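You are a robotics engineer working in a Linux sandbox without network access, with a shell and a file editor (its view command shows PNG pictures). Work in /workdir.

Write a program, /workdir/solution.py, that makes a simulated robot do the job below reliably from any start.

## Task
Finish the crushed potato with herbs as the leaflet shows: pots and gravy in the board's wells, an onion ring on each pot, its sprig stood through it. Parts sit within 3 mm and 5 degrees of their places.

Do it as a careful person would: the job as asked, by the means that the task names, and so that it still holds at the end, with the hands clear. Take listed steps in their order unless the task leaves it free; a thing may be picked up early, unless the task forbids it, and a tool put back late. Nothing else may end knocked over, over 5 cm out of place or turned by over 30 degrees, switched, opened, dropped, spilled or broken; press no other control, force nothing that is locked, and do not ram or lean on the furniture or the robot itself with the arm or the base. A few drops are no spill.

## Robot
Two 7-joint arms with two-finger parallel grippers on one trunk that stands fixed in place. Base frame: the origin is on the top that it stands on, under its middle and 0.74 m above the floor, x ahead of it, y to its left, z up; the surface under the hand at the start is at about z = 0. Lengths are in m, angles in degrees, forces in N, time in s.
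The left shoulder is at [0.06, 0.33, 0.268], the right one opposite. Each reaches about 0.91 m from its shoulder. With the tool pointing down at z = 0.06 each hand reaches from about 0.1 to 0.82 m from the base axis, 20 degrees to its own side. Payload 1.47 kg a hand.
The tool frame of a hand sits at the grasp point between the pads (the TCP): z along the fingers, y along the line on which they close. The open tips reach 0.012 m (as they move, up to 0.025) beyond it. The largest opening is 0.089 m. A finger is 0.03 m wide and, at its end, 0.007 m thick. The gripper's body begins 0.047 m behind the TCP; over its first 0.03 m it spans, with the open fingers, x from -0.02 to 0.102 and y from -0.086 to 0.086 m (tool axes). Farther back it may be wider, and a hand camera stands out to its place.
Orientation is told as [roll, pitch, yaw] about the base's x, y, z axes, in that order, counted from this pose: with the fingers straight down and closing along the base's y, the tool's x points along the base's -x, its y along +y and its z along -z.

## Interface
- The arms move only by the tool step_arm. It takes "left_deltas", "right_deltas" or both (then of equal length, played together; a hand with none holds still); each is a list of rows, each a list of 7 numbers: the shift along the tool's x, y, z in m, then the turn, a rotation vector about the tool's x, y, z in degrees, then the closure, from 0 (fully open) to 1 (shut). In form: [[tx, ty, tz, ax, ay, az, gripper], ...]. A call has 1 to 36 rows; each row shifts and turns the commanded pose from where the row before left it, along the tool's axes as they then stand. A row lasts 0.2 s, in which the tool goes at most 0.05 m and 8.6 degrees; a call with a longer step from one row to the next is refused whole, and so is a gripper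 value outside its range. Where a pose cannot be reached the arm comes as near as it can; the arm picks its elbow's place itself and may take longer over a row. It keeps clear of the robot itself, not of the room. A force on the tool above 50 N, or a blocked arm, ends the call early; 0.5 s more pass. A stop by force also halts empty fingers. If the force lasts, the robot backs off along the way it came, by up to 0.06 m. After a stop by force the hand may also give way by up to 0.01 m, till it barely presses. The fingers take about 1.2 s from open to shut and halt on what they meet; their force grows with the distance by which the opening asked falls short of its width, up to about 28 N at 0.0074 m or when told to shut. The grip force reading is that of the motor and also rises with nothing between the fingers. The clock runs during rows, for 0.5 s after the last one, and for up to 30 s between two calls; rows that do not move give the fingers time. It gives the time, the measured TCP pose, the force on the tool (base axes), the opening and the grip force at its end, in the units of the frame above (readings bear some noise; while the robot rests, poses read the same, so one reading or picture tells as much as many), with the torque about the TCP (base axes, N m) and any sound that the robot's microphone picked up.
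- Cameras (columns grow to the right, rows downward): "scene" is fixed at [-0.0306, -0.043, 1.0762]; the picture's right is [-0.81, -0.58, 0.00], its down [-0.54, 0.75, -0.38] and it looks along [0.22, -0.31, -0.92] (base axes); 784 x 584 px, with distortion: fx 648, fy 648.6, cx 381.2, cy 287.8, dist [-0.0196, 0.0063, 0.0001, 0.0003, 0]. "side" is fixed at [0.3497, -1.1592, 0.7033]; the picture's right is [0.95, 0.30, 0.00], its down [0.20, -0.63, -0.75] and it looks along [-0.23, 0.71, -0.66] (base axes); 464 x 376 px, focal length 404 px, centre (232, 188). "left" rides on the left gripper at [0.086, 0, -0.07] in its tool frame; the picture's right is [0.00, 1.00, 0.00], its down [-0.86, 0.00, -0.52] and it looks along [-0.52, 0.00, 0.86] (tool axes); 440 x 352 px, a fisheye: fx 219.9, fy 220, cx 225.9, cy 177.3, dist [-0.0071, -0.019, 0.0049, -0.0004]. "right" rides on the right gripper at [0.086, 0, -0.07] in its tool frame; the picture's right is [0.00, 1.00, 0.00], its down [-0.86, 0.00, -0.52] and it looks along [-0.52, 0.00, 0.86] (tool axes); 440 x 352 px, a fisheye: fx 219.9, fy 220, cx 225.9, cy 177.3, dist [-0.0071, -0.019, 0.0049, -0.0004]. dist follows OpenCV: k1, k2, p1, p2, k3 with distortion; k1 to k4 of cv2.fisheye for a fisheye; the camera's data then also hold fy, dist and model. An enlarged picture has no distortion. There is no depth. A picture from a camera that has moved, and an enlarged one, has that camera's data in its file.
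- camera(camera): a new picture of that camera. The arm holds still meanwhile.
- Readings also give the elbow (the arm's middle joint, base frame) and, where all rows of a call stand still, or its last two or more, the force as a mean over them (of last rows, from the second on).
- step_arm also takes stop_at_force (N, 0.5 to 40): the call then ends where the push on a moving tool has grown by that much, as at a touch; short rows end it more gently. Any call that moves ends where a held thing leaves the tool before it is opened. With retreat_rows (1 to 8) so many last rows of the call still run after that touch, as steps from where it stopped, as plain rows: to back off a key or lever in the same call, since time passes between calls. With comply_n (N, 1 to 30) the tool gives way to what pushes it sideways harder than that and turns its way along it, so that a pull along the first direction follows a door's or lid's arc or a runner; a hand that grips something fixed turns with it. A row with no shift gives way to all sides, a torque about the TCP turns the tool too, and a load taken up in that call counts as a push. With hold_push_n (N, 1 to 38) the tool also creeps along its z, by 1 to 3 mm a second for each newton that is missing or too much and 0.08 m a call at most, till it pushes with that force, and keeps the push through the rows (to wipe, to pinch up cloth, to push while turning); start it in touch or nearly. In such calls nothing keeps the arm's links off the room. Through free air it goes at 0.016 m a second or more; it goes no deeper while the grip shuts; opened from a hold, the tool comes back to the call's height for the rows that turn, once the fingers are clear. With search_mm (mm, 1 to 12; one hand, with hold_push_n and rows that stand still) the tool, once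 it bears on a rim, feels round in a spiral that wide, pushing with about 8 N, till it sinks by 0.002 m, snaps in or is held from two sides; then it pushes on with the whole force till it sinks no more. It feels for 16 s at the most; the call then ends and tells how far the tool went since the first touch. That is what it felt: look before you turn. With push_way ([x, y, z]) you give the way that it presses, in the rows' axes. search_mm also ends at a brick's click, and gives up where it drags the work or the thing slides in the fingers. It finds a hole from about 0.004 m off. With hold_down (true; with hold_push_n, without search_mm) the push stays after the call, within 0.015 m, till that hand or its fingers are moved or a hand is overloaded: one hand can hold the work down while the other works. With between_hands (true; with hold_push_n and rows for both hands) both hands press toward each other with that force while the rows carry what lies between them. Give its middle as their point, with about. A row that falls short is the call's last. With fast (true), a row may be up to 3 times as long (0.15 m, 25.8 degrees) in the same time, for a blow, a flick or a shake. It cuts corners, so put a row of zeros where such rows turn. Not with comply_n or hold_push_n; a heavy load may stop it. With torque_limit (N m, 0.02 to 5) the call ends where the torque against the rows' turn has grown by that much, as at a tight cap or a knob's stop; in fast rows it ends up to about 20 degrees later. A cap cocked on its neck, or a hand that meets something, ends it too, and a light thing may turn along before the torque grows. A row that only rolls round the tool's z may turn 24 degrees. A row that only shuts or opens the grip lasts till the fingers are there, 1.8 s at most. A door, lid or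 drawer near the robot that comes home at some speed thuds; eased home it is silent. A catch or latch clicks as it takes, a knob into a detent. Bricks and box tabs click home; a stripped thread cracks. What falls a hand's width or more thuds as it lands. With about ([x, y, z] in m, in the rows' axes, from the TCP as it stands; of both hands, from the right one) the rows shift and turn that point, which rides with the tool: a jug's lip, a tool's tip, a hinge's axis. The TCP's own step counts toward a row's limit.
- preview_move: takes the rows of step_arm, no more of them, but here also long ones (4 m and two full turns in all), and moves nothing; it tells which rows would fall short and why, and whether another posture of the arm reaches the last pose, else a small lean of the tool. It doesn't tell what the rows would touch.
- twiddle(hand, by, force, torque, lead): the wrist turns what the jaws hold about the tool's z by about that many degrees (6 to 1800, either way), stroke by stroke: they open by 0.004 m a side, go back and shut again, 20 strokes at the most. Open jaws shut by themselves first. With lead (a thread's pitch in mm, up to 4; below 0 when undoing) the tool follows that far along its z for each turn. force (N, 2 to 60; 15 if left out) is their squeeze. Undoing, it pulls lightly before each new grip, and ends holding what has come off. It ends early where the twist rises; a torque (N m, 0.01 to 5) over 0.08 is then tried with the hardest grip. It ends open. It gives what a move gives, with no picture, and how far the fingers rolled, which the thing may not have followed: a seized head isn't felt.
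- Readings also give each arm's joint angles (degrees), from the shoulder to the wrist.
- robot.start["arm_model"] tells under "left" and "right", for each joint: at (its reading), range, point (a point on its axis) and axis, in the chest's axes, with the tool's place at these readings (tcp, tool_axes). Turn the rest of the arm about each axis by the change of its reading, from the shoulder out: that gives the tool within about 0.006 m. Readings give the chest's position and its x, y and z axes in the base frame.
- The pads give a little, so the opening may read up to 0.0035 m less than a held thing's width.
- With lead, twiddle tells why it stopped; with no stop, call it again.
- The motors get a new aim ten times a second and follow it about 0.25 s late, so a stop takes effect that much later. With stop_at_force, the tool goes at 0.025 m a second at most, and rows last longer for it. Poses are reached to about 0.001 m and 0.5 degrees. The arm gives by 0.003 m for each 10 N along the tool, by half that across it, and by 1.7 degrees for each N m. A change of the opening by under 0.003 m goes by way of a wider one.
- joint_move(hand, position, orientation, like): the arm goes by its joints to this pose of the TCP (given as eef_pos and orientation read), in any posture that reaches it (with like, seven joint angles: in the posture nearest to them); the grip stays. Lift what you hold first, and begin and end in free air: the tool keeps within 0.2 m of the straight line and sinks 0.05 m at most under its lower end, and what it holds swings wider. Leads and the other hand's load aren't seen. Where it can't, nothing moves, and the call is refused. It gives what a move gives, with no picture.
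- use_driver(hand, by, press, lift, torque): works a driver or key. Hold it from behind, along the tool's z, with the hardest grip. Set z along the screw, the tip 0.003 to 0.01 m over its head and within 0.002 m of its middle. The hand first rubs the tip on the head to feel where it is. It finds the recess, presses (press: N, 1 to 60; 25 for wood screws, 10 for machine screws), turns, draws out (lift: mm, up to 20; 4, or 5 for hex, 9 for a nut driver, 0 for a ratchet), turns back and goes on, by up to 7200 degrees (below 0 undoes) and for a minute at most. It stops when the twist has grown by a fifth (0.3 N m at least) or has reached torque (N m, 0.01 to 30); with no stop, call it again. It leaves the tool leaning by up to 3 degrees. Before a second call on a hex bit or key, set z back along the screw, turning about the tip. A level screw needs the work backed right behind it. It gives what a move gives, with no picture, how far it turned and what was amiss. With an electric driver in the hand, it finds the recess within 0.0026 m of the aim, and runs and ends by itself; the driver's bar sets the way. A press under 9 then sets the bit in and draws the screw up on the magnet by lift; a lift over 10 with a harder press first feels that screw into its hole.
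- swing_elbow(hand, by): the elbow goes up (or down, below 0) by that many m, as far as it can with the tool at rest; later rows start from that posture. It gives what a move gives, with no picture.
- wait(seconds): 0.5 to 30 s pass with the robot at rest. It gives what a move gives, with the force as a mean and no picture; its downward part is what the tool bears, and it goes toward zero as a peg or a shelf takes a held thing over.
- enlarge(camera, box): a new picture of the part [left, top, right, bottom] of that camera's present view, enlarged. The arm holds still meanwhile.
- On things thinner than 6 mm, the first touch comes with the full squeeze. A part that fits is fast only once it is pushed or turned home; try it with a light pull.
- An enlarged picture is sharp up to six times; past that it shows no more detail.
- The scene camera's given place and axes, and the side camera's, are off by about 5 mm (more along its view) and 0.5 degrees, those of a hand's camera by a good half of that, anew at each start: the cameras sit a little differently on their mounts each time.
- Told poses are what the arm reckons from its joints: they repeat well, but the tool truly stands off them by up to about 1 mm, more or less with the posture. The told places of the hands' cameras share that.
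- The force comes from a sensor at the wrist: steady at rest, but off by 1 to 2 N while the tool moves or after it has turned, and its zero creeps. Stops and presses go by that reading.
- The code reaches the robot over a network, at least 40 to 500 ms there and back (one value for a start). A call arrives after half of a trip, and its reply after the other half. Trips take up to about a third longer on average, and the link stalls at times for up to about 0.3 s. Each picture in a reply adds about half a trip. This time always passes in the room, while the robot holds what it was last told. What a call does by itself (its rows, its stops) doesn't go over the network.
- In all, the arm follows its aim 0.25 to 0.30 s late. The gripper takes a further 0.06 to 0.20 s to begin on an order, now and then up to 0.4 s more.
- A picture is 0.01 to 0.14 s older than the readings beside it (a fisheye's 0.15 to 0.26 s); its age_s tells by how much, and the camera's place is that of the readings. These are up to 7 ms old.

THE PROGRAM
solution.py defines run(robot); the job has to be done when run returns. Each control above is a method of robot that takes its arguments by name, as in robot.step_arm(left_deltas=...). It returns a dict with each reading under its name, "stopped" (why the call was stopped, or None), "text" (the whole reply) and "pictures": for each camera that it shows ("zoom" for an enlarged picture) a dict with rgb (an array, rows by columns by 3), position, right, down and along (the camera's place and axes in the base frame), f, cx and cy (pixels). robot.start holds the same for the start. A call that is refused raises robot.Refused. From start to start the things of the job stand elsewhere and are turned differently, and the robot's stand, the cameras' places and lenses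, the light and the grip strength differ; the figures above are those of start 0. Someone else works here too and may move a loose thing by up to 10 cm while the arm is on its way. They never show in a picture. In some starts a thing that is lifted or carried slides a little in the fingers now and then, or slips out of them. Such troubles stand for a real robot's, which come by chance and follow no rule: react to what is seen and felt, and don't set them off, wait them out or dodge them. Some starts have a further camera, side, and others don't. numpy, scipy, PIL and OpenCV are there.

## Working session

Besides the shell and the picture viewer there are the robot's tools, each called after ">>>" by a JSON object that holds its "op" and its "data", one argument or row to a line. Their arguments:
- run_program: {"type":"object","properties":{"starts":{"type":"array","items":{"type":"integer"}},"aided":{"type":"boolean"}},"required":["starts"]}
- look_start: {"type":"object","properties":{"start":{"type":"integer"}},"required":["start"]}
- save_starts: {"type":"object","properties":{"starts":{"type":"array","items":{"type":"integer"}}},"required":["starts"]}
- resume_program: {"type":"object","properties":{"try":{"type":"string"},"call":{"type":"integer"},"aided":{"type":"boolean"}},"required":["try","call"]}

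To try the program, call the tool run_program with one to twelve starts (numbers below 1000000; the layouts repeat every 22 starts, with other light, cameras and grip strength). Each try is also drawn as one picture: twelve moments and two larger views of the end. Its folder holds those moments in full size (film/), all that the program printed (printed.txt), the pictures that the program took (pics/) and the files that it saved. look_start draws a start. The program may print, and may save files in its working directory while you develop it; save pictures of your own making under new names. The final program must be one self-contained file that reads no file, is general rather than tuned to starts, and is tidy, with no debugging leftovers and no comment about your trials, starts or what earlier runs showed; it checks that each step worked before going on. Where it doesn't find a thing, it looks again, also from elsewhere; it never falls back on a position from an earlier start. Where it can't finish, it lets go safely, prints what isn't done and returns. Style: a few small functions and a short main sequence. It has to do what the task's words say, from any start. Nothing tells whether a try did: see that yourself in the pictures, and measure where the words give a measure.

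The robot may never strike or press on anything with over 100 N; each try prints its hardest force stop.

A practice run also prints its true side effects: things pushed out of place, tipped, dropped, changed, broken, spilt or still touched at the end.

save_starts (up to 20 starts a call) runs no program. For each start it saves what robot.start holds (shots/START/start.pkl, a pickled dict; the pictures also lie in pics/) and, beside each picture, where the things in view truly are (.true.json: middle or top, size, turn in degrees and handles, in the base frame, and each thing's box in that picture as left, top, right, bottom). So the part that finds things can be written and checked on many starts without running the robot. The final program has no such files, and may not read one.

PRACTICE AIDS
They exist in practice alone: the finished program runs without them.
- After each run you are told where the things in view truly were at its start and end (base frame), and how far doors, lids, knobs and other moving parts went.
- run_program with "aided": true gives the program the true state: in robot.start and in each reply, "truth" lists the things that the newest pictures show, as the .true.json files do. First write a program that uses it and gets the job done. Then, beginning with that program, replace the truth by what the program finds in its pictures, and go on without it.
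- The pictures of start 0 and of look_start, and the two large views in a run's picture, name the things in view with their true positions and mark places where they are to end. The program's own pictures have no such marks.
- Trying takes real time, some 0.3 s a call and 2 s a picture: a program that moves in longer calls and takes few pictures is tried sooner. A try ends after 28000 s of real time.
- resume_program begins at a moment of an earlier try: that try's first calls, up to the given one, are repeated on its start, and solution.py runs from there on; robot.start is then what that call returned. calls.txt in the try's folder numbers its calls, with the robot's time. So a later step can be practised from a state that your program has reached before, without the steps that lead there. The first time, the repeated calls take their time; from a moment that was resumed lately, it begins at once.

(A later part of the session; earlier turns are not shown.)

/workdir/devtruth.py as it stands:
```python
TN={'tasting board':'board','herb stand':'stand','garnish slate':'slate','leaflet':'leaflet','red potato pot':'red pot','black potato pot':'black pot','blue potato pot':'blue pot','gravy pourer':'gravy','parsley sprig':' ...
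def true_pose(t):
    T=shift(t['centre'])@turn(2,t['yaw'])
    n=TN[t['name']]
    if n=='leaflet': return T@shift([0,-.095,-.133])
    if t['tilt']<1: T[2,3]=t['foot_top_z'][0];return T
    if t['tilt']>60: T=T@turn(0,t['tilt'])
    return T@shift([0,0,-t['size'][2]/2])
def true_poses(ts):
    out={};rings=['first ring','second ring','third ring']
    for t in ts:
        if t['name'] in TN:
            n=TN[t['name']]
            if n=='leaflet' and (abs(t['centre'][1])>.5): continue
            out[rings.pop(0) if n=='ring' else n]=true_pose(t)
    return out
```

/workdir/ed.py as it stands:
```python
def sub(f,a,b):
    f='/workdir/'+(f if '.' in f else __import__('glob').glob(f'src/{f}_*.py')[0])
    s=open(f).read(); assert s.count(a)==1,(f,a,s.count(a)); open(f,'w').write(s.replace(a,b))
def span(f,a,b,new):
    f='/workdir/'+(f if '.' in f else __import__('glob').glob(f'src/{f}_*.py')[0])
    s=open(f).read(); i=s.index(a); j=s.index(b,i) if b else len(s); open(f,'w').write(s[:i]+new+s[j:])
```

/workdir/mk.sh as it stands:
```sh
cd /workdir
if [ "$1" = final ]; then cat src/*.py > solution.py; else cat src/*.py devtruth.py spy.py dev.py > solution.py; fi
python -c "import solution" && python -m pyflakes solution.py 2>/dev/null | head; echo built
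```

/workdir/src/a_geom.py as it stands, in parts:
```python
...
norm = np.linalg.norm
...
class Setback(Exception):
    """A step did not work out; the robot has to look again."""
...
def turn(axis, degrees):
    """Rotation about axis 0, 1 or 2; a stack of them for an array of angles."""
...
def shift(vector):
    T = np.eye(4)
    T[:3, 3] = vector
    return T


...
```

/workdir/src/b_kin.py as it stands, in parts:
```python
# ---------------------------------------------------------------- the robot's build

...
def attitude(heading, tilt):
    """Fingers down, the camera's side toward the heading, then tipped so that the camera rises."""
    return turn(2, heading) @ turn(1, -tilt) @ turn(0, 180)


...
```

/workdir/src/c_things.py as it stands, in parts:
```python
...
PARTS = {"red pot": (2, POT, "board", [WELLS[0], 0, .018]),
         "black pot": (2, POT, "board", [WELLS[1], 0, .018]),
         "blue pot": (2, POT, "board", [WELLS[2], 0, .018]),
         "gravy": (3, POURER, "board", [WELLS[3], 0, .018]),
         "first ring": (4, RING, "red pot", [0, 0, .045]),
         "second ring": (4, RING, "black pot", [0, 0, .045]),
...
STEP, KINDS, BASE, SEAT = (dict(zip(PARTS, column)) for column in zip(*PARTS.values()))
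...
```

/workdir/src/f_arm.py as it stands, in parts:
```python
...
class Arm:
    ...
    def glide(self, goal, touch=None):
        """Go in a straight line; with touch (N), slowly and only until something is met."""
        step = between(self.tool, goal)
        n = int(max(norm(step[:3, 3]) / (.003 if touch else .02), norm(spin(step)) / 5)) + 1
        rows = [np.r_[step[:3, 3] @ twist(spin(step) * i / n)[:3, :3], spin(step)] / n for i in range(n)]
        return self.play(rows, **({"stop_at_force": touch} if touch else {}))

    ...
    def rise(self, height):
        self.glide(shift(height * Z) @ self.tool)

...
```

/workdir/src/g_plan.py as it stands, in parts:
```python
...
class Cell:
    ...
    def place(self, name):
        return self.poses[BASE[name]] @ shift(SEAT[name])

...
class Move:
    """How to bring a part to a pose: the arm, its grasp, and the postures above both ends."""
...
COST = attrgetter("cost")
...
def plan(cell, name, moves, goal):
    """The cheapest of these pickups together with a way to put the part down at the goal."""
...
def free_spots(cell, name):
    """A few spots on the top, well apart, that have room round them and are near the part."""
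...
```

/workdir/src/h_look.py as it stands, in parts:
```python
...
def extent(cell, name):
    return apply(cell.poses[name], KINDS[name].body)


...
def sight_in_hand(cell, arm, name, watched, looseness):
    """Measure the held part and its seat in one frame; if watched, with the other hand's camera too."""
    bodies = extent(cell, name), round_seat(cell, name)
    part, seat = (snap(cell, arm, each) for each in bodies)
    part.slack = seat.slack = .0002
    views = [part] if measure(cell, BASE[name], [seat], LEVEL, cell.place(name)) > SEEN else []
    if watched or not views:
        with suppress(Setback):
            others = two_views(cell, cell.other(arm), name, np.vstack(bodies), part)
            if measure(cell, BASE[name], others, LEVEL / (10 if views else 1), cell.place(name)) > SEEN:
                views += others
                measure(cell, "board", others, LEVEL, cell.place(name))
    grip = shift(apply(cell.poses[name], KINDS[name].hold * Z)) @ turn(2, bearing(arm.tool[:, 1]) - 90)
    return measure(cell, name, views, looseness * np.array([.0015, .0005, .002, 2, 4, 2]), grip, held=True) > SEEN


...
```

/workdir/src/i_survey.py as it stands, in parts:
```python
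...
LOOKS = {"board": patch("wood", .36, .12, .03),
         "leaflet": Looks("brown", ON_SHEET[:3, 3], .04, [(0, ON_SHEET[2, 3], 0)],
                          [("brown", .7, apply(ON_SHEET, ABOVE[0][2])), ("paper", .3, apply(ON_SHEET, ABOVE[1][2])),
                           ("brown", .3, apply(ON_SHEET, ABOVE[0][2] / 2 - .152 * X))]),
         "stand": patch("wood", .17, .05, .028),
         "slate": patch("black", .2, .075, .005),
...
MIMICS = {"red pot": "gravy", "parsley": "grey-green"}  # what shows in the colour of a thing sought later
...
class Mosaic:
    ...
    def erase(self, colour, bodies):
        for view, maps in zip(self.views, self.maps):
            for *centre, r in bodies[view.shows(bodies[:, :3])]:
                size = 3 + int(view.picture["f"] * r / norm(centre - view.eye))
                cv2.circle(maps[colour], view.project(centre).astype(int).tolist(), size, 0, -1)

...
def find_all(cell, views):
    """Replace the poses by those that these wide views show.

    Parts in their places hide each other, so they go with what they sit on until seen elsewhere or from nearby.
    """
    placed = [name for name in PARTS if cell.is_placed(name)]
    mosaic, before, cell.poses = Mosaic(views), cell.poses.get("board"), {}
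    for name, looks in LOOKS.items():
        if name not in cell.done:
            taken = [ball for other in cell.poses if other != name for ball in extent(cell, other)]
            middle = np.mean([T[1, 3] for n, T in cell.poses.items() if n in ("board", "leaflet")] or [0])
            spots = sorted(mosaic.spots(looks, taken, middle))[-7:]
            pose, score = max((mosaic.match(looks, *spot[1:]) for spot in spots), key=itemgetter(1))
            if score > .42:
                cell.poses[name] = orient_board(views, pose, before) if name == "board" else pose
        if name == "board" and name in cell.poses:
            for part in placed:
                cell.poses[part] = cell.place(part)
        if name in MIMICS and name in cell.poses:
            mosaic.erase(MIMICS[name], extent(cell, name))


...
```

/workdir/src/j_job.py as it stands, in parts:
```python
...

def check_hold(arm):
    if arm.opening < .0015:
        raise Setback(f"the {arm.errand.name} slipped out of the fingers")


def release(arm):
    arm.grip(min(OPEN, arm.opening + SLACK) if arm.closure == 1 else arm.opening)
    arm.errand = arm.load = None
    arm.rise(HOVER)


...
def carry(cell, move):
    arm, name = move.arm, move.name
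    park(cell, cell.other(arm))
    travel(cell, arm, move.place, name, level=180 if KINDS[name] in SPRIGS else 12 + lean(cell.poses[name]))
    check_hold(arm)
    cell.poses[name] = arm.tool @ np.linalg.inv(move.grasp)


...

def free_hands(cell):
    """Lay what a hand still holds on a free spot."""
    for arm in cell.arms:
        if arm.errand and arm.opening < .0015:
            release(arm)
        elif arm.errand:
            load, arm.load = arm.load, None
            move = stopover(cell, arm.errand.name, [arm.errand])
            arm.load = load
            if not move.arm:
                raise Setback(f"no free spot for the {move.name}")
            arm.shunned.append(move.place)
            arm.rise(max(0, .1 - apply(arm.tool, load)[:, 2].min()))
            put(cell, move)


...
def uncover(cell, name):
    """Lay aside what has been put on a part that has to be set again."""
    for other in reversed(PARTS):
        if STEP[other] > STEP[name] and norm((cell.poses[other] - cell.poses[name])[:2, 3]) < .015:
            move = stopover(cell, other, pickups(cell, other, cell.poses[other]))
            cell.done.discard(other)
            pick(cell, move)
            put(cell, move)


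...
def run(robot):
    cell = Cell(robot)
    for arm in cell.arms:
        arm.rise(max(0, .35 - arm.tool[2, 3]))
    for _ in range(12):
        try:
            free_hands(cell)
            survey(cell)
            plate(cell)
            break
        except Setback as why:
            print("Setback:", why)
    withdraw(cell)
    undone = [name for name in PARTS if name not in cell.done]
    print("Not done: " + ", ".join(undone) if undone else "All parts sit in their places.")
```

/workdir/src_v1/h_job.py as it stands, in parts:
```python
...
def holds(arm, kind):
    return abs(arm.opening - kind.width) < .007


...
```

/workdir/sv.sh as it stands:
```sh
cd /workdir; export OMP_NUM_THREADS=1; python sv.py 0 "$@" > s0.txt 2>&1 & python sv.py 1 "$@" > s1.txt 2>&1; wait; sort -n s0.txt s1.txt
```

```bash
cd /workdir && python - <<'EOF'
from ed import *
sub('i','''    for name, looks in LOOKS.items():
        if name not in cell.done:
''','''    for name, looks in sorted(LOOKS.items(), key=lambda item: item[0] in placed):
        if name not in cell.done:
''')
sub('i','''        if name in MIMICS and name in cell.poses:
            mosaic.erase(MIMICS[name], extent(cell, name))
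''','''        for other in MIMICS.keys() & cell.poses:
            mosaic.erase(MIMICS[other], extent(cell, other))
''')
span('j',"def check_hold(","def release(",'''def check_hold(arm):
    if abs(arm.opening - KINDS[arm.errand.name].width) > .007:
        raise Setback(f"the {arm.errand.name} has slipped")


''')
span('j',"def free_hands(","# ------------",'''def carry_aside(cell, move):
    """Take a held part over a free spot; a sprig may hang in any way, so it goes with the fingers down."""
    if KINDS[move.name] in SPRIGS:
        move = replace(move, grasp=shift(.08 * Z) @ attitude(0, 0))
    options = [plan(cell, move.name, [move], spot @ yaw)
               for spot in free_spots(cell, move.name) for yaw in turn(2, [0, 120, 240])]
    move = min([Move(move.name), *options], key=COST)
    if move.arm:
        carry(cell, move)


def free_hands(cell):
    """Set down what a hand still holds."""
    for arm in cell.arms:
        if arm.errand and arm.opening > .0015:
            with suppress(Setback):
                carry_aside(cell, arm.errand)
            arm.glide(shift(-arm.tool[2, 3] * Z) @ arm.tool, touch=3.5)
            arm.rise(.002)
        if arm.errand:
            release(arm)


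''')
sub('j','''    with suppress(Setback):
        free_hands(cell)
    for arm in cell.arms:
        if arm.errand:
            arm.glide(shift(-arm.tool[2, 3] * Z) @ arm.tool, touch=3.5)
            release(arm)
''','''    free_hands(cell)
''')
sub('j','''    """Lay aside what has been put on a part that has to be set again."""
    for other in reversed(PARTS):
        if STEP[other] > STEP[name] and norm((cell.poses[other] - cell.poses[name])[:2, 3]) < .015:
''','''    """Lay aside what sits on a part that has to be moved, or in its place."""
    for other in reversed(PARTS):
        apart = min(norm((cell.poses[other] - T)[:2, 3]) for T in (cell.poses[name], cell.place(name)))
        if other != name and STEP[other] >= STEP[name] and apart < .015:
''')
sub('j',"except Setback as why:","except (Setback, robot.Refused) as why:")
EOF
bash mk.sh; cat > ev.sh <<'EOF'
cd /workdir; for d in runs/$1_*; do echo "== ${d#*start} $(tail -1 $d/events.txt) redo:$(grep -c -E ' pick (bas|par|ros)' $d/events.txt)"; grep -E '!!|REFUSED|STOP|SOUND|differs|lower False|sight_in_hand False' $d/events.txt | cut -c1-${2:-130}; cat $d/printed.txt | tail -8; done
EOF
(bash sv.sh '025_* 026_*' > sv.txt &) 
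```

```text
built
```

>>> {"op": "run_program", "data": {
  "starts": [72,73,74,75,76,77,78,79,80,81,82,83],
  "aided": true
}}

```text
start 72: the program ran to its end; ended at 1405 s after 504 calls; force stops 0; side effects: none; picture: runs/028_start72/film.png
truly, at the start (base frame, m): tasting board middle [0.215, -0.187, 0.015], turned 92.0 degrees; red potato pot middle [0.352, -0.189, 0.023], turned -40.0 degrees; onion ring middle [0.422, -0.551, 0.006], turned -134.0 degrees; parsley sprig middle [0.127, -0.679, 0.017], turned 3.0 degrees; black potato pot middle [0.097, 0.104, 0.023], turned -161.0 degrees; onion ring middle [0.084, -0.56, 0.006], turned -49.0 degrees; purple basil sprig middle [0.24, -0.54, 0.022], turned -88.0 degrees; blue potato pot middle [0.344, 0.022, 0.023], turned -120.0 degrees; onion ring middle [0.411, -0.706, 0.006], turned 94.0 degrees; rosemary sprig middle [0.281, -0.439, 0.058], turned -74.0 degrees; gravy pourer middle [0.19, 0.163, 0.03], turned -35.0 degrees; leaflet middle [0.592, -0.168, 0.133], turned -84.0 degrees; garnish slate middle [0.195, -0.521, 0.003], turned -74.0 degrees
truly, at the end (base frame, m): tasting board middle [0.215, -0.187, 0.015], turned 92.0 degrees; red potato pot middle [0.219, -0.312, 0.041], turned -53.0 degrees; onion ring middle [0.218, -0.312, 0.069], turned -105.0 degrees; parsley sprig middle [0.218, -0.313, 0.079], turned -120.0 degrees; black potato pot middle [0.217, -0.222, 0.041], turned -137.0 degrees; onion ring middle [0.216, -0.222, 0.069], turned 21.0 degrees; purple basil sprig middle [0.217, -0.224, 0.081], turned -73.0 degrees; blue potato pot middle [0.212, -0.132, 0.041], turned -116.0 degrees; onion ring middle [0.212, -0.131, 0.069], turned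 -178.0 degrees; rosemary sprig middle [0.211, -0.133, 0.09], turned 55.0 degrees; gravy pourer middle [0.21, -0.048, 0.048], turned 92.0 degrees; steel cross middle [0.274, 0.675, 0.009], turned -82.0 degrees; skewer middle [0.404, 0.713, 0.081], turned -90.0 degrees; garnish slate middle [0.195, -0.521, 0.003], turned -74.0 degrees; sea salt box middle [0.127, -1.035, 0.009], turned -84.0 degrees; skewer middle [0.404, 0.673, 0.081], turned -90.0 degrees

start 73: the program ran to its end; ended at 2022 s after 793 calls; force stops 0; side effects: none; picture: runs/028_start73/film.png
truly, at the start (base frame, m): tasting board middle [0.282, 0.17, 0.015], turned -90.0 degrees; red potato pot middle [0.195, 0.596, 0.023], turned -69.0 degrees; onion ring middle [0.171, 0.106, 0.006], turned -96.0 degrees; parsley sprig middle [0.381, -0.303, 0.017], turned -124.0 degrees; black potato pot middle [0.44, 0.363, 0.023], turned -153.0 degrees; onion ring middle [0.132, 0.016, 0.006], turned 177.0 degrees; purple basil sprig middle [0.415, -0.055, 0.016], turned -131.0 degrees; blue potato pot middle [0.153, 0.197, 0.023], turned -74.0 degrees; onion ring middle [0.135, -0.238, 0.011], turned -38.0 degrees; rosemary sprig middle [0.346, -0.084, 0.058], turned -87.0 degrees; gravy pourer middle [0.243, 0.484, 0.03], turned 98.0 degrees; leaflet middle [0.599, 0.134, 0.133], turned -92.0 degrees; herb stand middle [0.348, -0.141, 0.014], turned -87.0 degrees; garnish slate middle [0.21, -0.173, 0.003], turned -118.0 degrees
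truly, at the end (base frame, m): tasting board middle [0.282, 0.17, 0.015], turned -90.0 degrees; red potato pot middle [0.282, 0.296, 0.041], turned -148.0 degrees; onion ring middle [0.281, 0.295, 0.069], turned -31.0 degrees; parsley sprig middle [0.282, 0.294, 0.079], turned -17.0 degrees; black potato pot middle [0.283, 0.206, 0.041], turned 150.0 degrees; onion ring middle [0.283, 0.206, 0.069], turned -158.0 degrees; purple basil sprig middle [0.284, 0.204, 0.081], turned -122.0 degrees; blue potato pot middle [0.282, 0.116, 0.041], turned -40.0 degrees; onion ring middle [0.282, 0.117, 0.069], turned -28.0 degrees; rosemary sprig middle [0.28, 0.115, 0.09], turned -27.0 degrees; gravy pourer middle [0.282, 0.029, 0.048], turned -90.0 degrees; sea salt box middle [0.127, -0.635, 0.009], turned -84.0 degrees; gravy stock box middle [0.227, -0.625, 0.009], turned -84.0 degrees; herb rub tin middle [0.327, -0.63, 0.009], turned -90.0 degrees

start 74: the program ran to its end; ended at 1385 s after 514 calls; force stops 0; side effects: none; picture: runs/028_start74/film.png
truly, at the start (base frame, m): tasting board middle [0.298, -0.347, 0.015], turned -124.0 degrees; red potato pot middle [0.103, 0.082, 0.023], turned -25.0 degrees; onion ring middle [0.402, -0.772, 0.006], turned 172.0 degrees; parsley sprig middle [0.099, -0.631, 0.017], turned -30.0 degrees; black potato pot middle [0.313, 0.035, 0.023], turned -170.0 degrees; onion ring middle [0.211, -0.8, 0.006], turned -117.0 degrees; purple basil sprig middle [0.237, -0.647, 0.022], turned 107.0 degrees; blue potato pot middle [0.406, -0.033, 0.023], turned 113.0 degrees; onion ring middle [0.497, -0.605, 0.006], turned -122.0 degrees; rosemary sprig middle [0.348, -0.575, 0.058], turned -91.0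 degrees; gravy pourer middle [0.069, -0.214, 0.03], turned -68.0 degrees; leaflet middle [0.565, -0.308, 0.133], turned -90.0 degrees; garnish slate middle [0.252, -0.647, 0.003], turned -90.0 degrees
truly, at the end (base frame, m): tasting board middle [0.298, -0.347, 0.015], turned -124.0 degrees; red potato pot middle [0.369, -0.246, 0.041], turned -102.0 degrees; onion ring middle [0.267, -0.392, 0.069], turned -165.0 degrees; parsley sprig middle [0.37, -0.248, 0.079], turned 177.0 degrees; black potato pot middle [0.318, -0.319, 0.041], turned 170.0 degrees; onion ring middle [0.318, -0.319, 0.069], turned -39.0 degrees; purple basil sprig middle [0.319, -0.321, 0.081], turned -169.0 degrees; blue potato pot middle [0.267, -0.392, 0.041], turned 90.0 degrees; onion ring middle [0.369, -0.246, 0.069], turned -39.0 degrees; rosemary sprig middle [0.268, -0.395, 0.09], turned -93.0 degrees; gravy pourer middle [0.219, -0.464, 0.048], turned -124.0 degrees; garnish slate middle [0.252, -0.647, 0.003], turned -90.0 degrees; steel cross middle [0.274, 0.575, 0.009], turned -82.0 degrees; herb stand middle [0.346, -0.632, 0.014], turned -91.0 degrees

start 75: the program ran to its end; ended at 1038 s after 486 calls; force stops 0; side effects: none; picture: runs/028_start75/film.png
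truly, at the start (base frame, m): tasting board middle [0.31, 0.105, 0.015], turned -94.0 degrees; red potato pot middle [0.156, 0.409, 0.023], turned -151.0 degrees; onion ring middle [0.075, -0.167, 0.006], turned -153.0 degrees; parsley sprig middle [0.12, 0.1, 0.017], turned 159.0 degrees; black potato pot middle [0.254, 0.393, 0.023], turned -26.0 degrees; onion ring middle [0.173, -0.029, 0.006], turned -36.0 degrees; purple basil sprig middle [0.307, -0.172, 0.016], turned 16.0 degrees; blue potato pot middle [0.352, 0.425, 0.023], turned -128.0 degrees; onion ring middle [0.451, -0.028, 0.006], turned 164.0 degrees; rosemary sprig middle [0.382, -0.188, 0.058], turned -93.0 degrees; gravy pourer middle [0.229, 0.544, 0.03], turned -48.0 degrees; leaflet middle [0.603, 0.04, 0.133], turned -85.0 degrees; herb stand middle [0.378, -0.245, 0.014], turned -93.0 degrees; garnish slate middle [0.252, -0.197, 0.003], turned -90.0 degrees; post sleeve middle [0.402, 0.898, 0.101], turned -90.0 degrees; skewer middle [0.404, 0.983, 0.081], turned -90.0 degrees
truly, at the end (base frame, m): tasting board middle [0.31, 0.105, 0.015], turned -94.0 degrees; red potato pot middle [0.318, 0.23, 0.041], turned 120.0 degrees; onion ring middle [0.305, 0.051, 0.069], turned -158.0 degrees; parsley sprig middle [0.318, 0.228, 0.079], turned -125.0 degrees; black potato pot middle [0.312, 0.14, 0.041], turned -116.0 degrees; onion ring middle [0.319, 0.229, 0.069], turned 4.0 degrees; purple basil sprig middle [0.312, 0.138, 0.081], turned -95.0 degrees; blue potato pot middle [0.306, 0.05, 0.041], turned 167.0 degrees; onion ring middle [0.312, 0.14, 0.069], turned -173.0 degrees; rosemary sprig middle [0.304, 0.049, 0.09], turned -86.0 degrees; gravy pourer middle [0.3, -0.034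, 0.048], turned -94.0 degrees; sea salt box middle [0.127, -0.685, 0.009], turned -84.0 degrees; gravy stock box middle [0.227, -0.675, 0.009], turned -84.0 degrees; herb rub tin middle [0.327, -0.68, 0.009], turned -90.0 degrees; post sleeve middle [0.402, 0.898, 0.101], turned -90.0 degrees

start 76: the program ran to its end; ended at 1347 s after 473 calls; force stops 0; side effects: none; picture: runs/028_start76/film.png
truly, at the start (base frame, m): tasting board middle [0.331, 0.106, 0.015], turned 91.0 degrees; red potato pot middle [0.305, 0.478, 0.023], turned -125.0 degrees; onion ring middle [0.097, -0.032, 0.006], turned -140.0 degrees; parsley sprig middle [0.398, -0.332, 0.017], turned 34.0 degrees; black potato pot middle [0.459, 0.377, 0.023], turned 0.0 degrees; onion ring middle [0.154, -0.351, 0.006], turned -104.0 degrees; purple basil sprig middle [0.153, 0.084, 0.016], turned 8.0 degrees; blue potato pot middle [0.248, 0.353, 0.023], turned 118.0 degrees; onion ring middle [0.252, -0.177, 0.012], turned 94.0 degrees; rosemary sprig middle [0.358, -0.143, 0.058], turned -90.0 degrees; gravy pourer middle [0.072, 0.215, 0.03], turned 134.0 degrees; leaflet middle [0.542, 0.056, 0.133], turned -99.0 degrees; herb stand middle [0.357, -0.2, 0.014], turned -90.0 degrees; garnish slate middle [0.265, -0.204, 0.003], turned -87.0 degrees
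truly, at the end (base frame, m): tasting board middle [0.331, 0.106, 0.015], turned 91.0 degrees; red potato pot middle [0.333, -0.019, 0.041], turned 151.0 degrees; onion ring middle [0.332, 0.07, 0.069], turned -137.0 degrees; parsley sprig middle [0.335, -0.02, 0.079], turned 165.0 degrees; black potato pot middle [0.332, 0.071, 0.041], turned -43.0 degrees; onion ring middle [0.333, -0.02, 0.069], turned -45.0 degrees; purple basil sprig middle [0.333, 0.07, 0.081], turned -59.0 degrees; blue potato pot middle [0.329, 0.161, 0.041], turned 60.0 degrees; onion ring middle [0.329, 0.161, 0.069], turned 132.0 degrees; rosemary sprig middle [0.328, 0.159, 0.09], turned -18.0 degrees; gravy pourer middle [0.328, 0.246, 0.048], turned 92.0 degrees; sea salt box middle [0.127, -0.685, 0.009], turned -84.0 degrees; gravy stock box middle [0.227, -0.675, 0.009], turned -84.0 degrees; herb rub tin middle [0.327, -0.68, 0.009], turned -90.0 degrees; post sleeve middle [0.402, 0.898, 0.101], turned -90.0 degrees

start 77: the program ran to its end; ended at 930 s after 459 calls; force stops 0; side effects: none; picture: runs/028_start77/film.png
truly, at the start (base frame, m): tasting board middle [0.282, 0.17, 0.015], turned -90.0 degrees; red potato pot middle [0.295, 0.421, 0.023], turned -40.0 degrees; onion ring middle [0.395, -0.331, 0.006], turned 61.0 degrees; parsley sprig middle [0.407, 0.031, 0.017], turned 151.0 degrees; black potato pot middle [0.165, 0.286, 0.023], turned -1.0 degrees; onion ring middle [0.108, -0.113, 0.006], turned -170.0 degrees; purple basil sprig middle [0.504, -0.132, 0.016], turned 24.0 degrees; blue potato pot middle [0.111, 0.204, 0.023], turned 57.0 degrees; onion ring middle [0.245, -0.185, 0.012], turned 91.0 degrees; rosemary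 sprig middle [0.36, -0.12, 0.058], turned -98.0 degrees; gravy pourer middle [0.401, 0.3, 0.03], turned 99.0 degrees; leaflet middle [0.591, 0.227, 0.133], turned -80.0 degrees; herb stand middle [0.352, -0.176, 0.014], turned -97.0 degrees
truly, at the end (base frame, m): tasting board middle [0.282, 0.17, 0.015], turned -90.0 degrees; red potato pot middle [0.282, 0.295, 0.041], turned -84.0 degrees; onion ring middle [0.282, 0.294, 0.069], turned 143.0 degrees; parsley sprig middle [0.282, 0.293, 0.079], turned -179.0 degrees; black potato pot middle [0.282, 0.205, 0.041], turned -2.0 degrees; onion ring middle [0.283, 0.116, 0.069], turned -140.0 degrees; purple basil sprig middle [0.283, 0.207, 0.081], turned -106.0 degrees; blue potato pot middle [0.282, 0.116, 0.041], turned 78.0 degrees; onion ring middle [0.283, 0.206, 0.069], turned 140.0 degrees; rosemary sprig middle [0.281, 0.114, 0.09], turned -92.0 degrees; gravy pourer middle [0.282, 0.03, 0.048], turned -90.0 degrees; sea salt box middle [0.127, -0.635, 0.009], turned -84.0 degrees; gravy stock box middle [0.227, -0.625, 0.009], turned -84.0 degrees; herb rub tin middle [0.327, -0.63, 0.009], turned -90.0 degrees

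start 78: the program ran to its end; ended at 868 s after 473 calls; force stops 0; side effects: none; picture: runs/028_start78/film.png
truly, at the start (base frame, m): tasting board middle [0.288, -0.039, 0.015], turned -108.0 degrees; red potato pot middle [0.356, 0.216, 0.023], turned 7.0 degrees; onion ring middle [0.167, -0.476, 0.011], turned -20.0 degrees; parsley sprig middle [-0.019, -0.443, 0.017], turned -175.0 degrees; black potato pot middle [0.098, 0.005, 0.023], turned 70.0 degrees; onion ring middle [0.451, -0.55, 0.006], turned -103.0 degrees; purple basil sprig middle [0.31, -0.594, 0.016], turned -24.0 degrees; blue potato pot middle [0.09, -0.172, 0.023], turned 43.0 degrees; onion ring middle [0.039, -0.576, 0.006], turned -89.0 degrees; rosemary sprig middle [0.345, -0.372, 0.058], turned -101.0 degrees; gravy pourer middle [0.226, 0.226, 0.03], turned 20.0 degrees; leaflet middle [0.55, -0.263, 0.133], turned -87.0 degrees; garnish slate middle [0.207, -0.538, 0.003], turned -90.0 degrees; sea salt box middle [0.077, -0.985, 0.009], turned -84.0 degrees; gravy stock box middle [0.177, -0.975, 0.009], turned -84.0 degrees; herb stand middle [0.334, -0.428, 0.014], turned -101.0 degrees
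truly, at the end (base frame, m): tasting board middle [0.288, -0.039, 0.015], turned -108.0 degrees; red potato pot middle [0.328, 0.08, 0.041], turned 4.0 degrees; onion ring middle [0.271, -0.093, 0.069], turned 12.0 degrees; parsley sprig middle [0.328, 0.078, 0.079], turned -94.0 degrees; black potato pot middle [0.299, -0.007, 0.041], turned 97.0 degrees; onion ring middle [0.327, 0.079, 0.069], turned -43.0 degrees; purple basil sprig middle [0.301, -0.006, 0.081], turned 178.0 degrees; blue potato pot middle [0.271, -0.092, 0.041], turned 16.0 degrees; onion ring middle [0.299, -0.007, 0.069], turned 63.0 degrees; rosemary sprig middle [0.273, -0.092, 0.09], turned -51.0 degrees; gravy pourer middle [0.245, -0.173, 0.048], turned -109.0 degrees; steel cross middle [0.224, 0.725, 0.009], turned -82.0 degrees; skewer middle [0.354, 0.763, 0.081], turned -90.0 degrees; skewer middle [0.354, 0.723, 0.081], turned -90.0 degrees; skewer middle [0.354, 0.683, 0.081], turned -90.0 degrees; sea salt box middle [0.077, -0.985, 0.009], turned -84.0 degrees

start 79: the program did not end by itself; ended at 53 s after 33 calls; force stops 0; side effects: none; picture: runs/028_start79/film.png
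truly, at the start (base frame, m): tasting board middle [0.309, 0.063, 0.015], turned -98.0 degrees; red potato pot middle [0.276, 0.461, 0.023], turned 1.0 degrees; onion ring middle [0.259, -0.413, 0.006], turned -103.0 degrees; parsley sprig middle [0.501, -0.157, 0.017], turned 92.0 degrees; black potato pot middle [0.163, 0.16, 0.023], turned 174.0 degrees; onion ring middle [0.07, -0.077, 0.006], turned 113.0 degrees; purple basil sprig middle [0.416, -0.379, 0.016], turned 126.0 degrees; blue potato pot middle [0.401, 0.493, 0.023], turned 19.0 degrees; onion ring middle [0.172, -0.324, 0.006], turned 108.0 degrees; rosemary sprig middle [0.35, -0.184, 0.058], turned -88.0 degrees; gravy pourer middle [0.363, 0.381, 0.03], turned -147.0 degrees; herb stand middle [0.352, -0.241, 0.014], turned -88.0 degrees; leaflet middle [0.579, 0.11, 0.133], turned -93.0 degrees; garnish slate middle [0.252, -0.247, 0.003], turned -90.0 degrees
truly, at the end (base frame, m): tasting board middle [0.309, 0.063, 0.015], turned -98.0 degrees; red potato pot middle [0.276, 0.461, 0.023], turned 1.0 degrees; onion ring middle [0.259, -0.413, 0.006], turned -103.0 degrees; parsley sprig middle [0.501, -0.157, 0.017], turned 92.0 degrees; black potato pot middle [0.163, 0.16, 0.023], turned 174.0 degrees; onion ring middle [0.07, -0.077, 0.006], turned 113.0 degrees; purple basil sprig middle [0.416, -0.379, 0.016], turned 126.0 degrees; blue potato pot middle [0.401, 0.493, 0.023], turned 19.0 degrees; onion ring middle [0.172, -0.324, 0.006], turned 108.0 degrees; rosemary sprig middle [0.35, -0.184, 0.058], turned -88.0 degrees; gravy pourer middle [0.363, 0.381, 0.03], turned -147.0 degrees; herb stand middle [0.352, -0.241, 0.014], turned -88.0 degrees; garnish slate middle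 [0.252, -0.247, 0.003], turned -90.0 degrees; leaflet middle [0.579, 0.11, 0.133], turned -93.0 degrees; post sleeve middle [0.402, 0.848, 0.101], turned -90.0 degrees; steel cross middle [0.274, 0.975, 0.009], turned -82.0 degrees

start 80: the program did not end by itself; ended at 40 s after 31 calls; force stops 0; side effects: none; picture: runs/028_start80/film.png
truly, at the start (base frame, m): tasting board middle [0.272, -0.229, 0.015], turned -92.0 degrees; red potato pot middle [0.421, -0.166, 0.023], turned -145.0 degrees; onion ring middle [0.407, -0.343, 0.006], turned -169.0 degrees; parsley sprig middle [0.098, -0.5, 0.017], turned 71.0 degrees; black potato pot middle [0.448, 0.052, 0.023], turned -3.0 degrees; onion ring middle [0.156, -0.21, 0.006], turned -11.0 degrees; purple basil sprig middle [0.123, -0.595, 0.016], turned -25.0 degrees; blue potato pot middle [0.136, -0.057, 0.023], turned -158.0 degrees; onion ring middle [0.252, -0.508, 0.012], turned -120.0 degrees; rosemary sprig middle [0.435, -0.49, 0.058], turned -90.0 degrees; gravy pourer middle [0.231, 0.062, 0.03], turned 100.0 degrees; leaflet middle [0.602, -0.25, 0.133], turned -97.0 degrees; garnish slate middle [0.252, -0.547, 0.003], turned -90.0 degrees; sea salt box middle [0.127, -1.035, 0.009], turned -84.0 degrees; gravy stock box middle [0.227, -1.025, 0.009], turned -84.0 degrees
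truly, at the end (base frame, m): tasting board middle [0.272, -0.229, 0.015], turned -92.0 degrees; red potato pot middle [0.421, -0.166, 0.023], turned -145.0 degrees; onion ring middle [0.407, -0.343, 0.006], turned -169.0 degrees; parsley sprig middle [0.098, -0.5, 0.017], turned 71.0 degrees; black potato pot middle [0.448, 0.052, 0.023], turned -3.0 degrees; onion ring middle [0.156, -0.21, 0.006], turned -11.0 degrees; purple basil sprig middle [0.123, -0.595, 0.016], turned -25.0 degrees; blue potato pot middle [0.136, -0.057, 0.023], turned -158.0 degrees; onion ring middle [0.252, -0.508, 0.012], turned -120.0 degrees; rosemary sprig middle [0.435, -0.49, 0.058], turned -90.0 degrees; gravy pourer middle [0.231, 0.062, 0.03], turned 100.0 degrees; steel cross middle [0.274, 0.675, 0.009], turned -82.0 degrees; skewer middle [0.404, 0.713, 0.081], turned -90.0 degrees; leaflet middle [0.602, -0.25, 0.133], turned -97.0 degrees; skewer middle [0.404, 0.673, 0.081], turned -90.0 degrees; skewer middle [0.404, 0.633, 0.081], turned -90.0 degrees

start 81: the program did not end by itself; ended at 44 s after 33 calls; force stops 0; side effects: none; picture: runs/028_start81/film.png
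truly, at the start (base frame, m): tasting board middle [0.281, 0.01, 0.015], turned -91.0 degrees; red potato pot middle [0.46, 0.441, 0.023], turned 19.0 degrees; onion ring middle [0.438, -0.279, 0.006], turned 63.0 degrees; parsley sprig middle [0.146, -0.147, 0.017], turned -100.0 degrees; black potato pot middle [0.534, 0.265, 0.023], turned 108.0 degrees; onion ring middle [0.062, -0.166, 0.006], turned -42.0 degrees; purple basil sprig middle [0.288, -0.374, 0.022], turned -35.0 degrees; blue potato pot middle [0.223, 0.277, 0.023], turned 148.0 degrees; onion ring middle [0.389, -0.176, 0.006], turned -10.0 degrees; rosemary sprig middle [0.358, -0.243, 0.058], turned -90.0 degrees; gravy pourer middle [0.42, 0.201, 0.03], turned 68.0 degrees; leaflet middle [0.598, -0.009, 0.133], turned -99.0 degrees; herb stand middle [0.357, -0.3, 0.014], turned -90.0 degrees; garnish slate middle [0.252, -0.297, 0.003], turned -90.0 degrees
truly, at the end (base frame, m): tasting board middle [0.281, 0.01, 0.015], turned -91.0 degrees; red potato pot middle [0.46, 0.441, 0.023], turned 19.0 degrees; onion ring middle [0.438, -0.279, 0.006], turned 63.0 degrees; parsley sprig middle [0.146, -0.147, 0.017], turned -100.0 degrees; black potato pot middle [0.534, 0.265, 0.023], turned 108.0 degrees; onion ring middle [0.062, -0.166, 0.006], turned -42.0 degrees; purple basil sprig middle [0.288, -0.374, 0.022], turned -35.0 degrees; blue potato pot middle [0.223, 0.277, 0.023], turned 148.0 degrees; onion ring middle [0.389, -0.176, 0.006], turned -10.0 degrees; rosemary sprig middle [0.358, -0.243, 0.058], turned -90.0 degrees; gravy pourer middle [0.42, 0.201, 0.03], turned 68.0 degrees; garnish slate middle [0.252, -0.297, 0.003], turned -90.0 degrees; leaflet middle [0.598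, -0.009, 0.133], turned -99.0 degrees; herb stand middle [0.357, -0.3, 0.014], turned -90.0 degrees; post sleeve middle [0.402, 0.798, 0.101], turned -90.0 degrees; steel cross middle [0.274, 0.925, 0.009], turned -82.0 degrees

start 82: the program did not end by itself; ended at 57 s after 31 calls; force stops 0; side effects: none; picture: runs/028_start82/film.png
truly, at the start (base frame, m): tasting board middle [0.309, -0.139, 0.015], turned -93.0 degrees; red potato pot middle [0.317, 0.16, 0.023], turned -97.0 degrees; onion ring middle [0.187, -0.43, 0.012], turned 21.0 degrees; parsley sprig middle [0.153, -0.607, 0.017], turned 95.0 degrees; black potato pot middle [0.406, 0.1, 0.023], turned -133.0 degrees; onion ring middle [0.421, -0.228, 0.006], turned 81.0 degrees; purple basil sprig middle [0.536, -0.474, 0.016], turned -9.0 degrees; blue potato pot middle [0.109, -0.003, 0.023], turned -106.0 degrees; onion ring middle [0.157, -0.491, 0.011], turned -113.0 degrees; rosemary sprig middle [0.33, -0.389, 0.058], turned -77.0 degrees; gravy pourer middle [0.462, 0.261, 0.03], turned 29.0 degrees; leaflet middle [0.599, -0.088, 0.133], turned -82.0 degrees; sea salt box middle [0.127, -0.935, 0.009], turned -84.0 degrees; gravy stock box middle [0.227, -0.925, 0.009], turned -84.0 degrees; garnish slate middle [0.202, -0.441, 0.003], turned -95.0 degrees; herb rub tin middle [0.327, -0.93, 0.009], turned -90.0 degrees
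truly, at the end (base frame, m): tasting board middle [0.309, -0.139, 0.015], turned -93.0 degrees; red potato pot middle [0.317, 0.16, 0.023], turned -97.0 degrees; onion ring middle [0.187, -0.43, 0.012], turned 21.0 degrees; parsley sprig middle [0.153, -0.607, 0.017], turned 95.0 degrees; black potato pot middle [0.406, 0.1, 0.023], turned -133.0 degrees; onion ring middle [0.421, -0.228, 0.006], turned 81.0 degrees; purple basil sprig middle [0.536, -0.474, 0.016], turned -9.0 degrees; blue potato pot middle [0.109, -0.003, 0.023], turned -106.0 degrees; onion ring middle [0.157, -0.491, 0.011], turned -113.0 degrees; rosemary sprig middle [0.33, -0.389, 0.058], turned -77.0 degrees; gravy pourer middle [0.462, 0.261, 0.03], turned 29.0 degrees; leaflet middle [0.599, -0.088, 0.133], turned -82.0 degrees; steel cross middle [0.274, 0.775, 0.009], turned -82.0 degrees; skewer middle [0.404, 0.773, 0.081], turned -90.0 degrees; skewer middle [0.404, 0.733, 0.081], turned -90.0 degrees; post sleeve middle [0.402, 0.648, 0.101], turned -90.0 degrees

start 83: the program ran to its end; ended at 1119 s after 534 calls; force stops 0; side effects: none; picture: runs/028_start83/film.png
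truly, at the start (base frame, m): tasting board middle [0.215, 0.038, 0.015], turned -88.0 degrees; red potato pot middle [0.42, 0.361, 0.023], turned 16.0 degrees; onion ring middle [0.408, -0.336, 0.006], turned 130.0 degrees; parsley sprig middle [0.274, -0.479, 0.017], turned 13.0 degrees; black potato pot middle [0.359, 0.018, 0.023], turned 68.0 degrees; onion ring middle [0.207, -0.458, 0.006], turned -76.0 degrees; purple basil sprig middle [0.208, -0.216, 0.022], turned -140.0 degrees; blue potato pot middle [0.362, 0.208, 0.023], turned -152.0 degrees; onion ring middle [0.069, -0.195, 0.006], turned -12.0 degrees; rosemary sprig middle [0.307, -0.215, 0.058], turned -94.0 degrees; gravy pourer middle [0.17, 0.311, 0.03], turned 113.0 degrees; leaflet middle [0.533, -0.027, 0.133], turned -94.0 degrees; herb stand middle [0.302, -0.272, 0.014], turned -94.0 degrees; garnish slate middle [0.204, -0.281, 0.003], turned -86.0 degrees
truly, at the end (base frame, m): tasting board middle [0.215, 0.038, 0.015], turned -88.0 degrees; red potato pot middle [0.211, 0.163, 0.041], turned -26.0 degrees; onion ring middle [0.214, 0.072, 0.069], turned -56.0 degrees; parsley sprig middle [0.212, 0.165, 0.079], turned -74.0 degrees; black potato pot middle [0.213, 0.074, 0.041], turned 75.0 degrees; onion ring middle [0.212, 0.163, 0.069], turned 30.0 degrees; purple basil sprig middle [0.213, 0.072, 0.081], turned -103.0 degrees; blue potato pot middle [0.216, -0.016, 0.041], turned 163.0 degrees; onion ring middle [0.217, -0.018, 0.069], turned -17.0 degrees; rosemary sprig middle [0.215, -0.018, 0.09], turned -78.0 degrees; gravy pourer middle [0.219, -0.101, 0.048], turned -88.0 degrees; sea salt box middle [0.077, -0.785, 0.009], turned -84.0 degrees; gravy stock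 box middle [0.177, -0.775, 0.009], turned -84.0 degrees; post sleeve middle [0.352, 0.798, 0.101], turned -90.0 degrees; herb rub tin middle [0.277, -0.78, 0.009], turned -90.0 degrees; skewer stand middle [0.352, 0.88, 0.032], turned -90.0 degrees
```

```bash
cd /workdir; ls runs/028_start79; cat runs/028_start79/printed.txt; tail -2 runs/028_start79/calls.txt; free -m; nproc; cat /sys/fs/cgroup/memory.max /sys/fs/cgroup/memory.events /sys/fs/cgroup/memory.peak 2>&1; dmesg 2>/dev/null | tail -5; bash ev.sh 028 2>&1 | grep -v 'No such'; cat sv.txt
```

```text
calls.txt
film
film.png
pics
printed.txt
solution.py
32 52.8 s joint_move
33 53.1 s camera
               total        used        free      shared  buff/cache   available
Mem:            3984         361        3055          13         802        3623
Swap:              0           0           0
2
cat: /sys/fs/cgroup/memory.max: No such file or directory
cat: /sys/fs/cgroup/memory.events: No such file or directory
cat: /sys/fs/cgroup/memory.peak: No such file or directory
== 72  1405 All parts sit in their places. redo:7
  664 REFUSED joint_move it found no way there; nothing moved {hand: right position: array[ 0.417 -0.585 0.156] orientation: array
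== 73  2021 All parts sit in their places. redo:11
 1752  !! pick the rosemary has been moved
== 74  1384 All parts sit in their places. redo:6
  319 lower False 10.9 cpu 0
  828 lower False 16.6 cpu 0
 1121 REFUSED joint_move it found no way there; nothing moved {hand: right position: array[ 0.529 -0.752 0.235] orientation: array
== 75  1037 All parts sit in their places. redo:5
  138  !! pick the black pot has been moved
  783 REFUSED joint_move it found no way there; nothing moved {hand: left position: array[0.476 0.157 0.238] orientation: array[-2
== 76  1346 All parts sit in their places. redo:5
  660 REFUSED joint_move it found no way there; nothing moved {hand: right position: array[0.223 0.073 0.106] orientation: array[ 
== 77   930 All parts sit in their places. redo:4
== 78   867 All parts sit in their places. redo:5
== 79  redo:
== 80  redo:
== 81  redo:
== 82  redo:
== 83  1118 All parts sit in their places. redo:4
  246 sight_in_hand False_ at [ 0.219 -0.101 0.087] lean 0 | err [-0.3 0.1 -0.3] tilt 0.0 share 0.39 cpu 1
  282  posture differs [ 73. -67. 19. 115. 5. 124. 84.] [136. -53. 8. 114. -9. 126. 135.]
  390  STOP 389.8 stopped right hand: the held thing left the tool; the commanded pose is now the measured one
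  390  SOUND 389.8 thud
  390  !! put stopped right hand: the held thing left the tool; the commanded pose is now the measured one
  705  posture differs [ 12. -61. 14. 143. -115. -27. -8.] [ 24. -57. 15. 137. -145. -20. 22.]
  885  posture differs [ 43. -70. 2. 131. 1. 97. -21.] [ -8. -46. 12. 113. -158. -93. 122.]
44 
45 
46 parsley 135/25 4,51
47 third ring 51/20 5,0|basil 79/ 0 2,53
48 basil 103/ 0 2,37
50 parsley 164/27 3,44
52 parsley 136/28 2,42|basil 106/69 3,1 (basil z19)
54 
56 parsley 94/18 5,50|basil 111/18 3,41
58 stand 74/49 2,0 (stand z28)|basil 116/ 5 2,37
60 basil 104/ 0 2,44
62 
64 parsley 124/47 4,86
```

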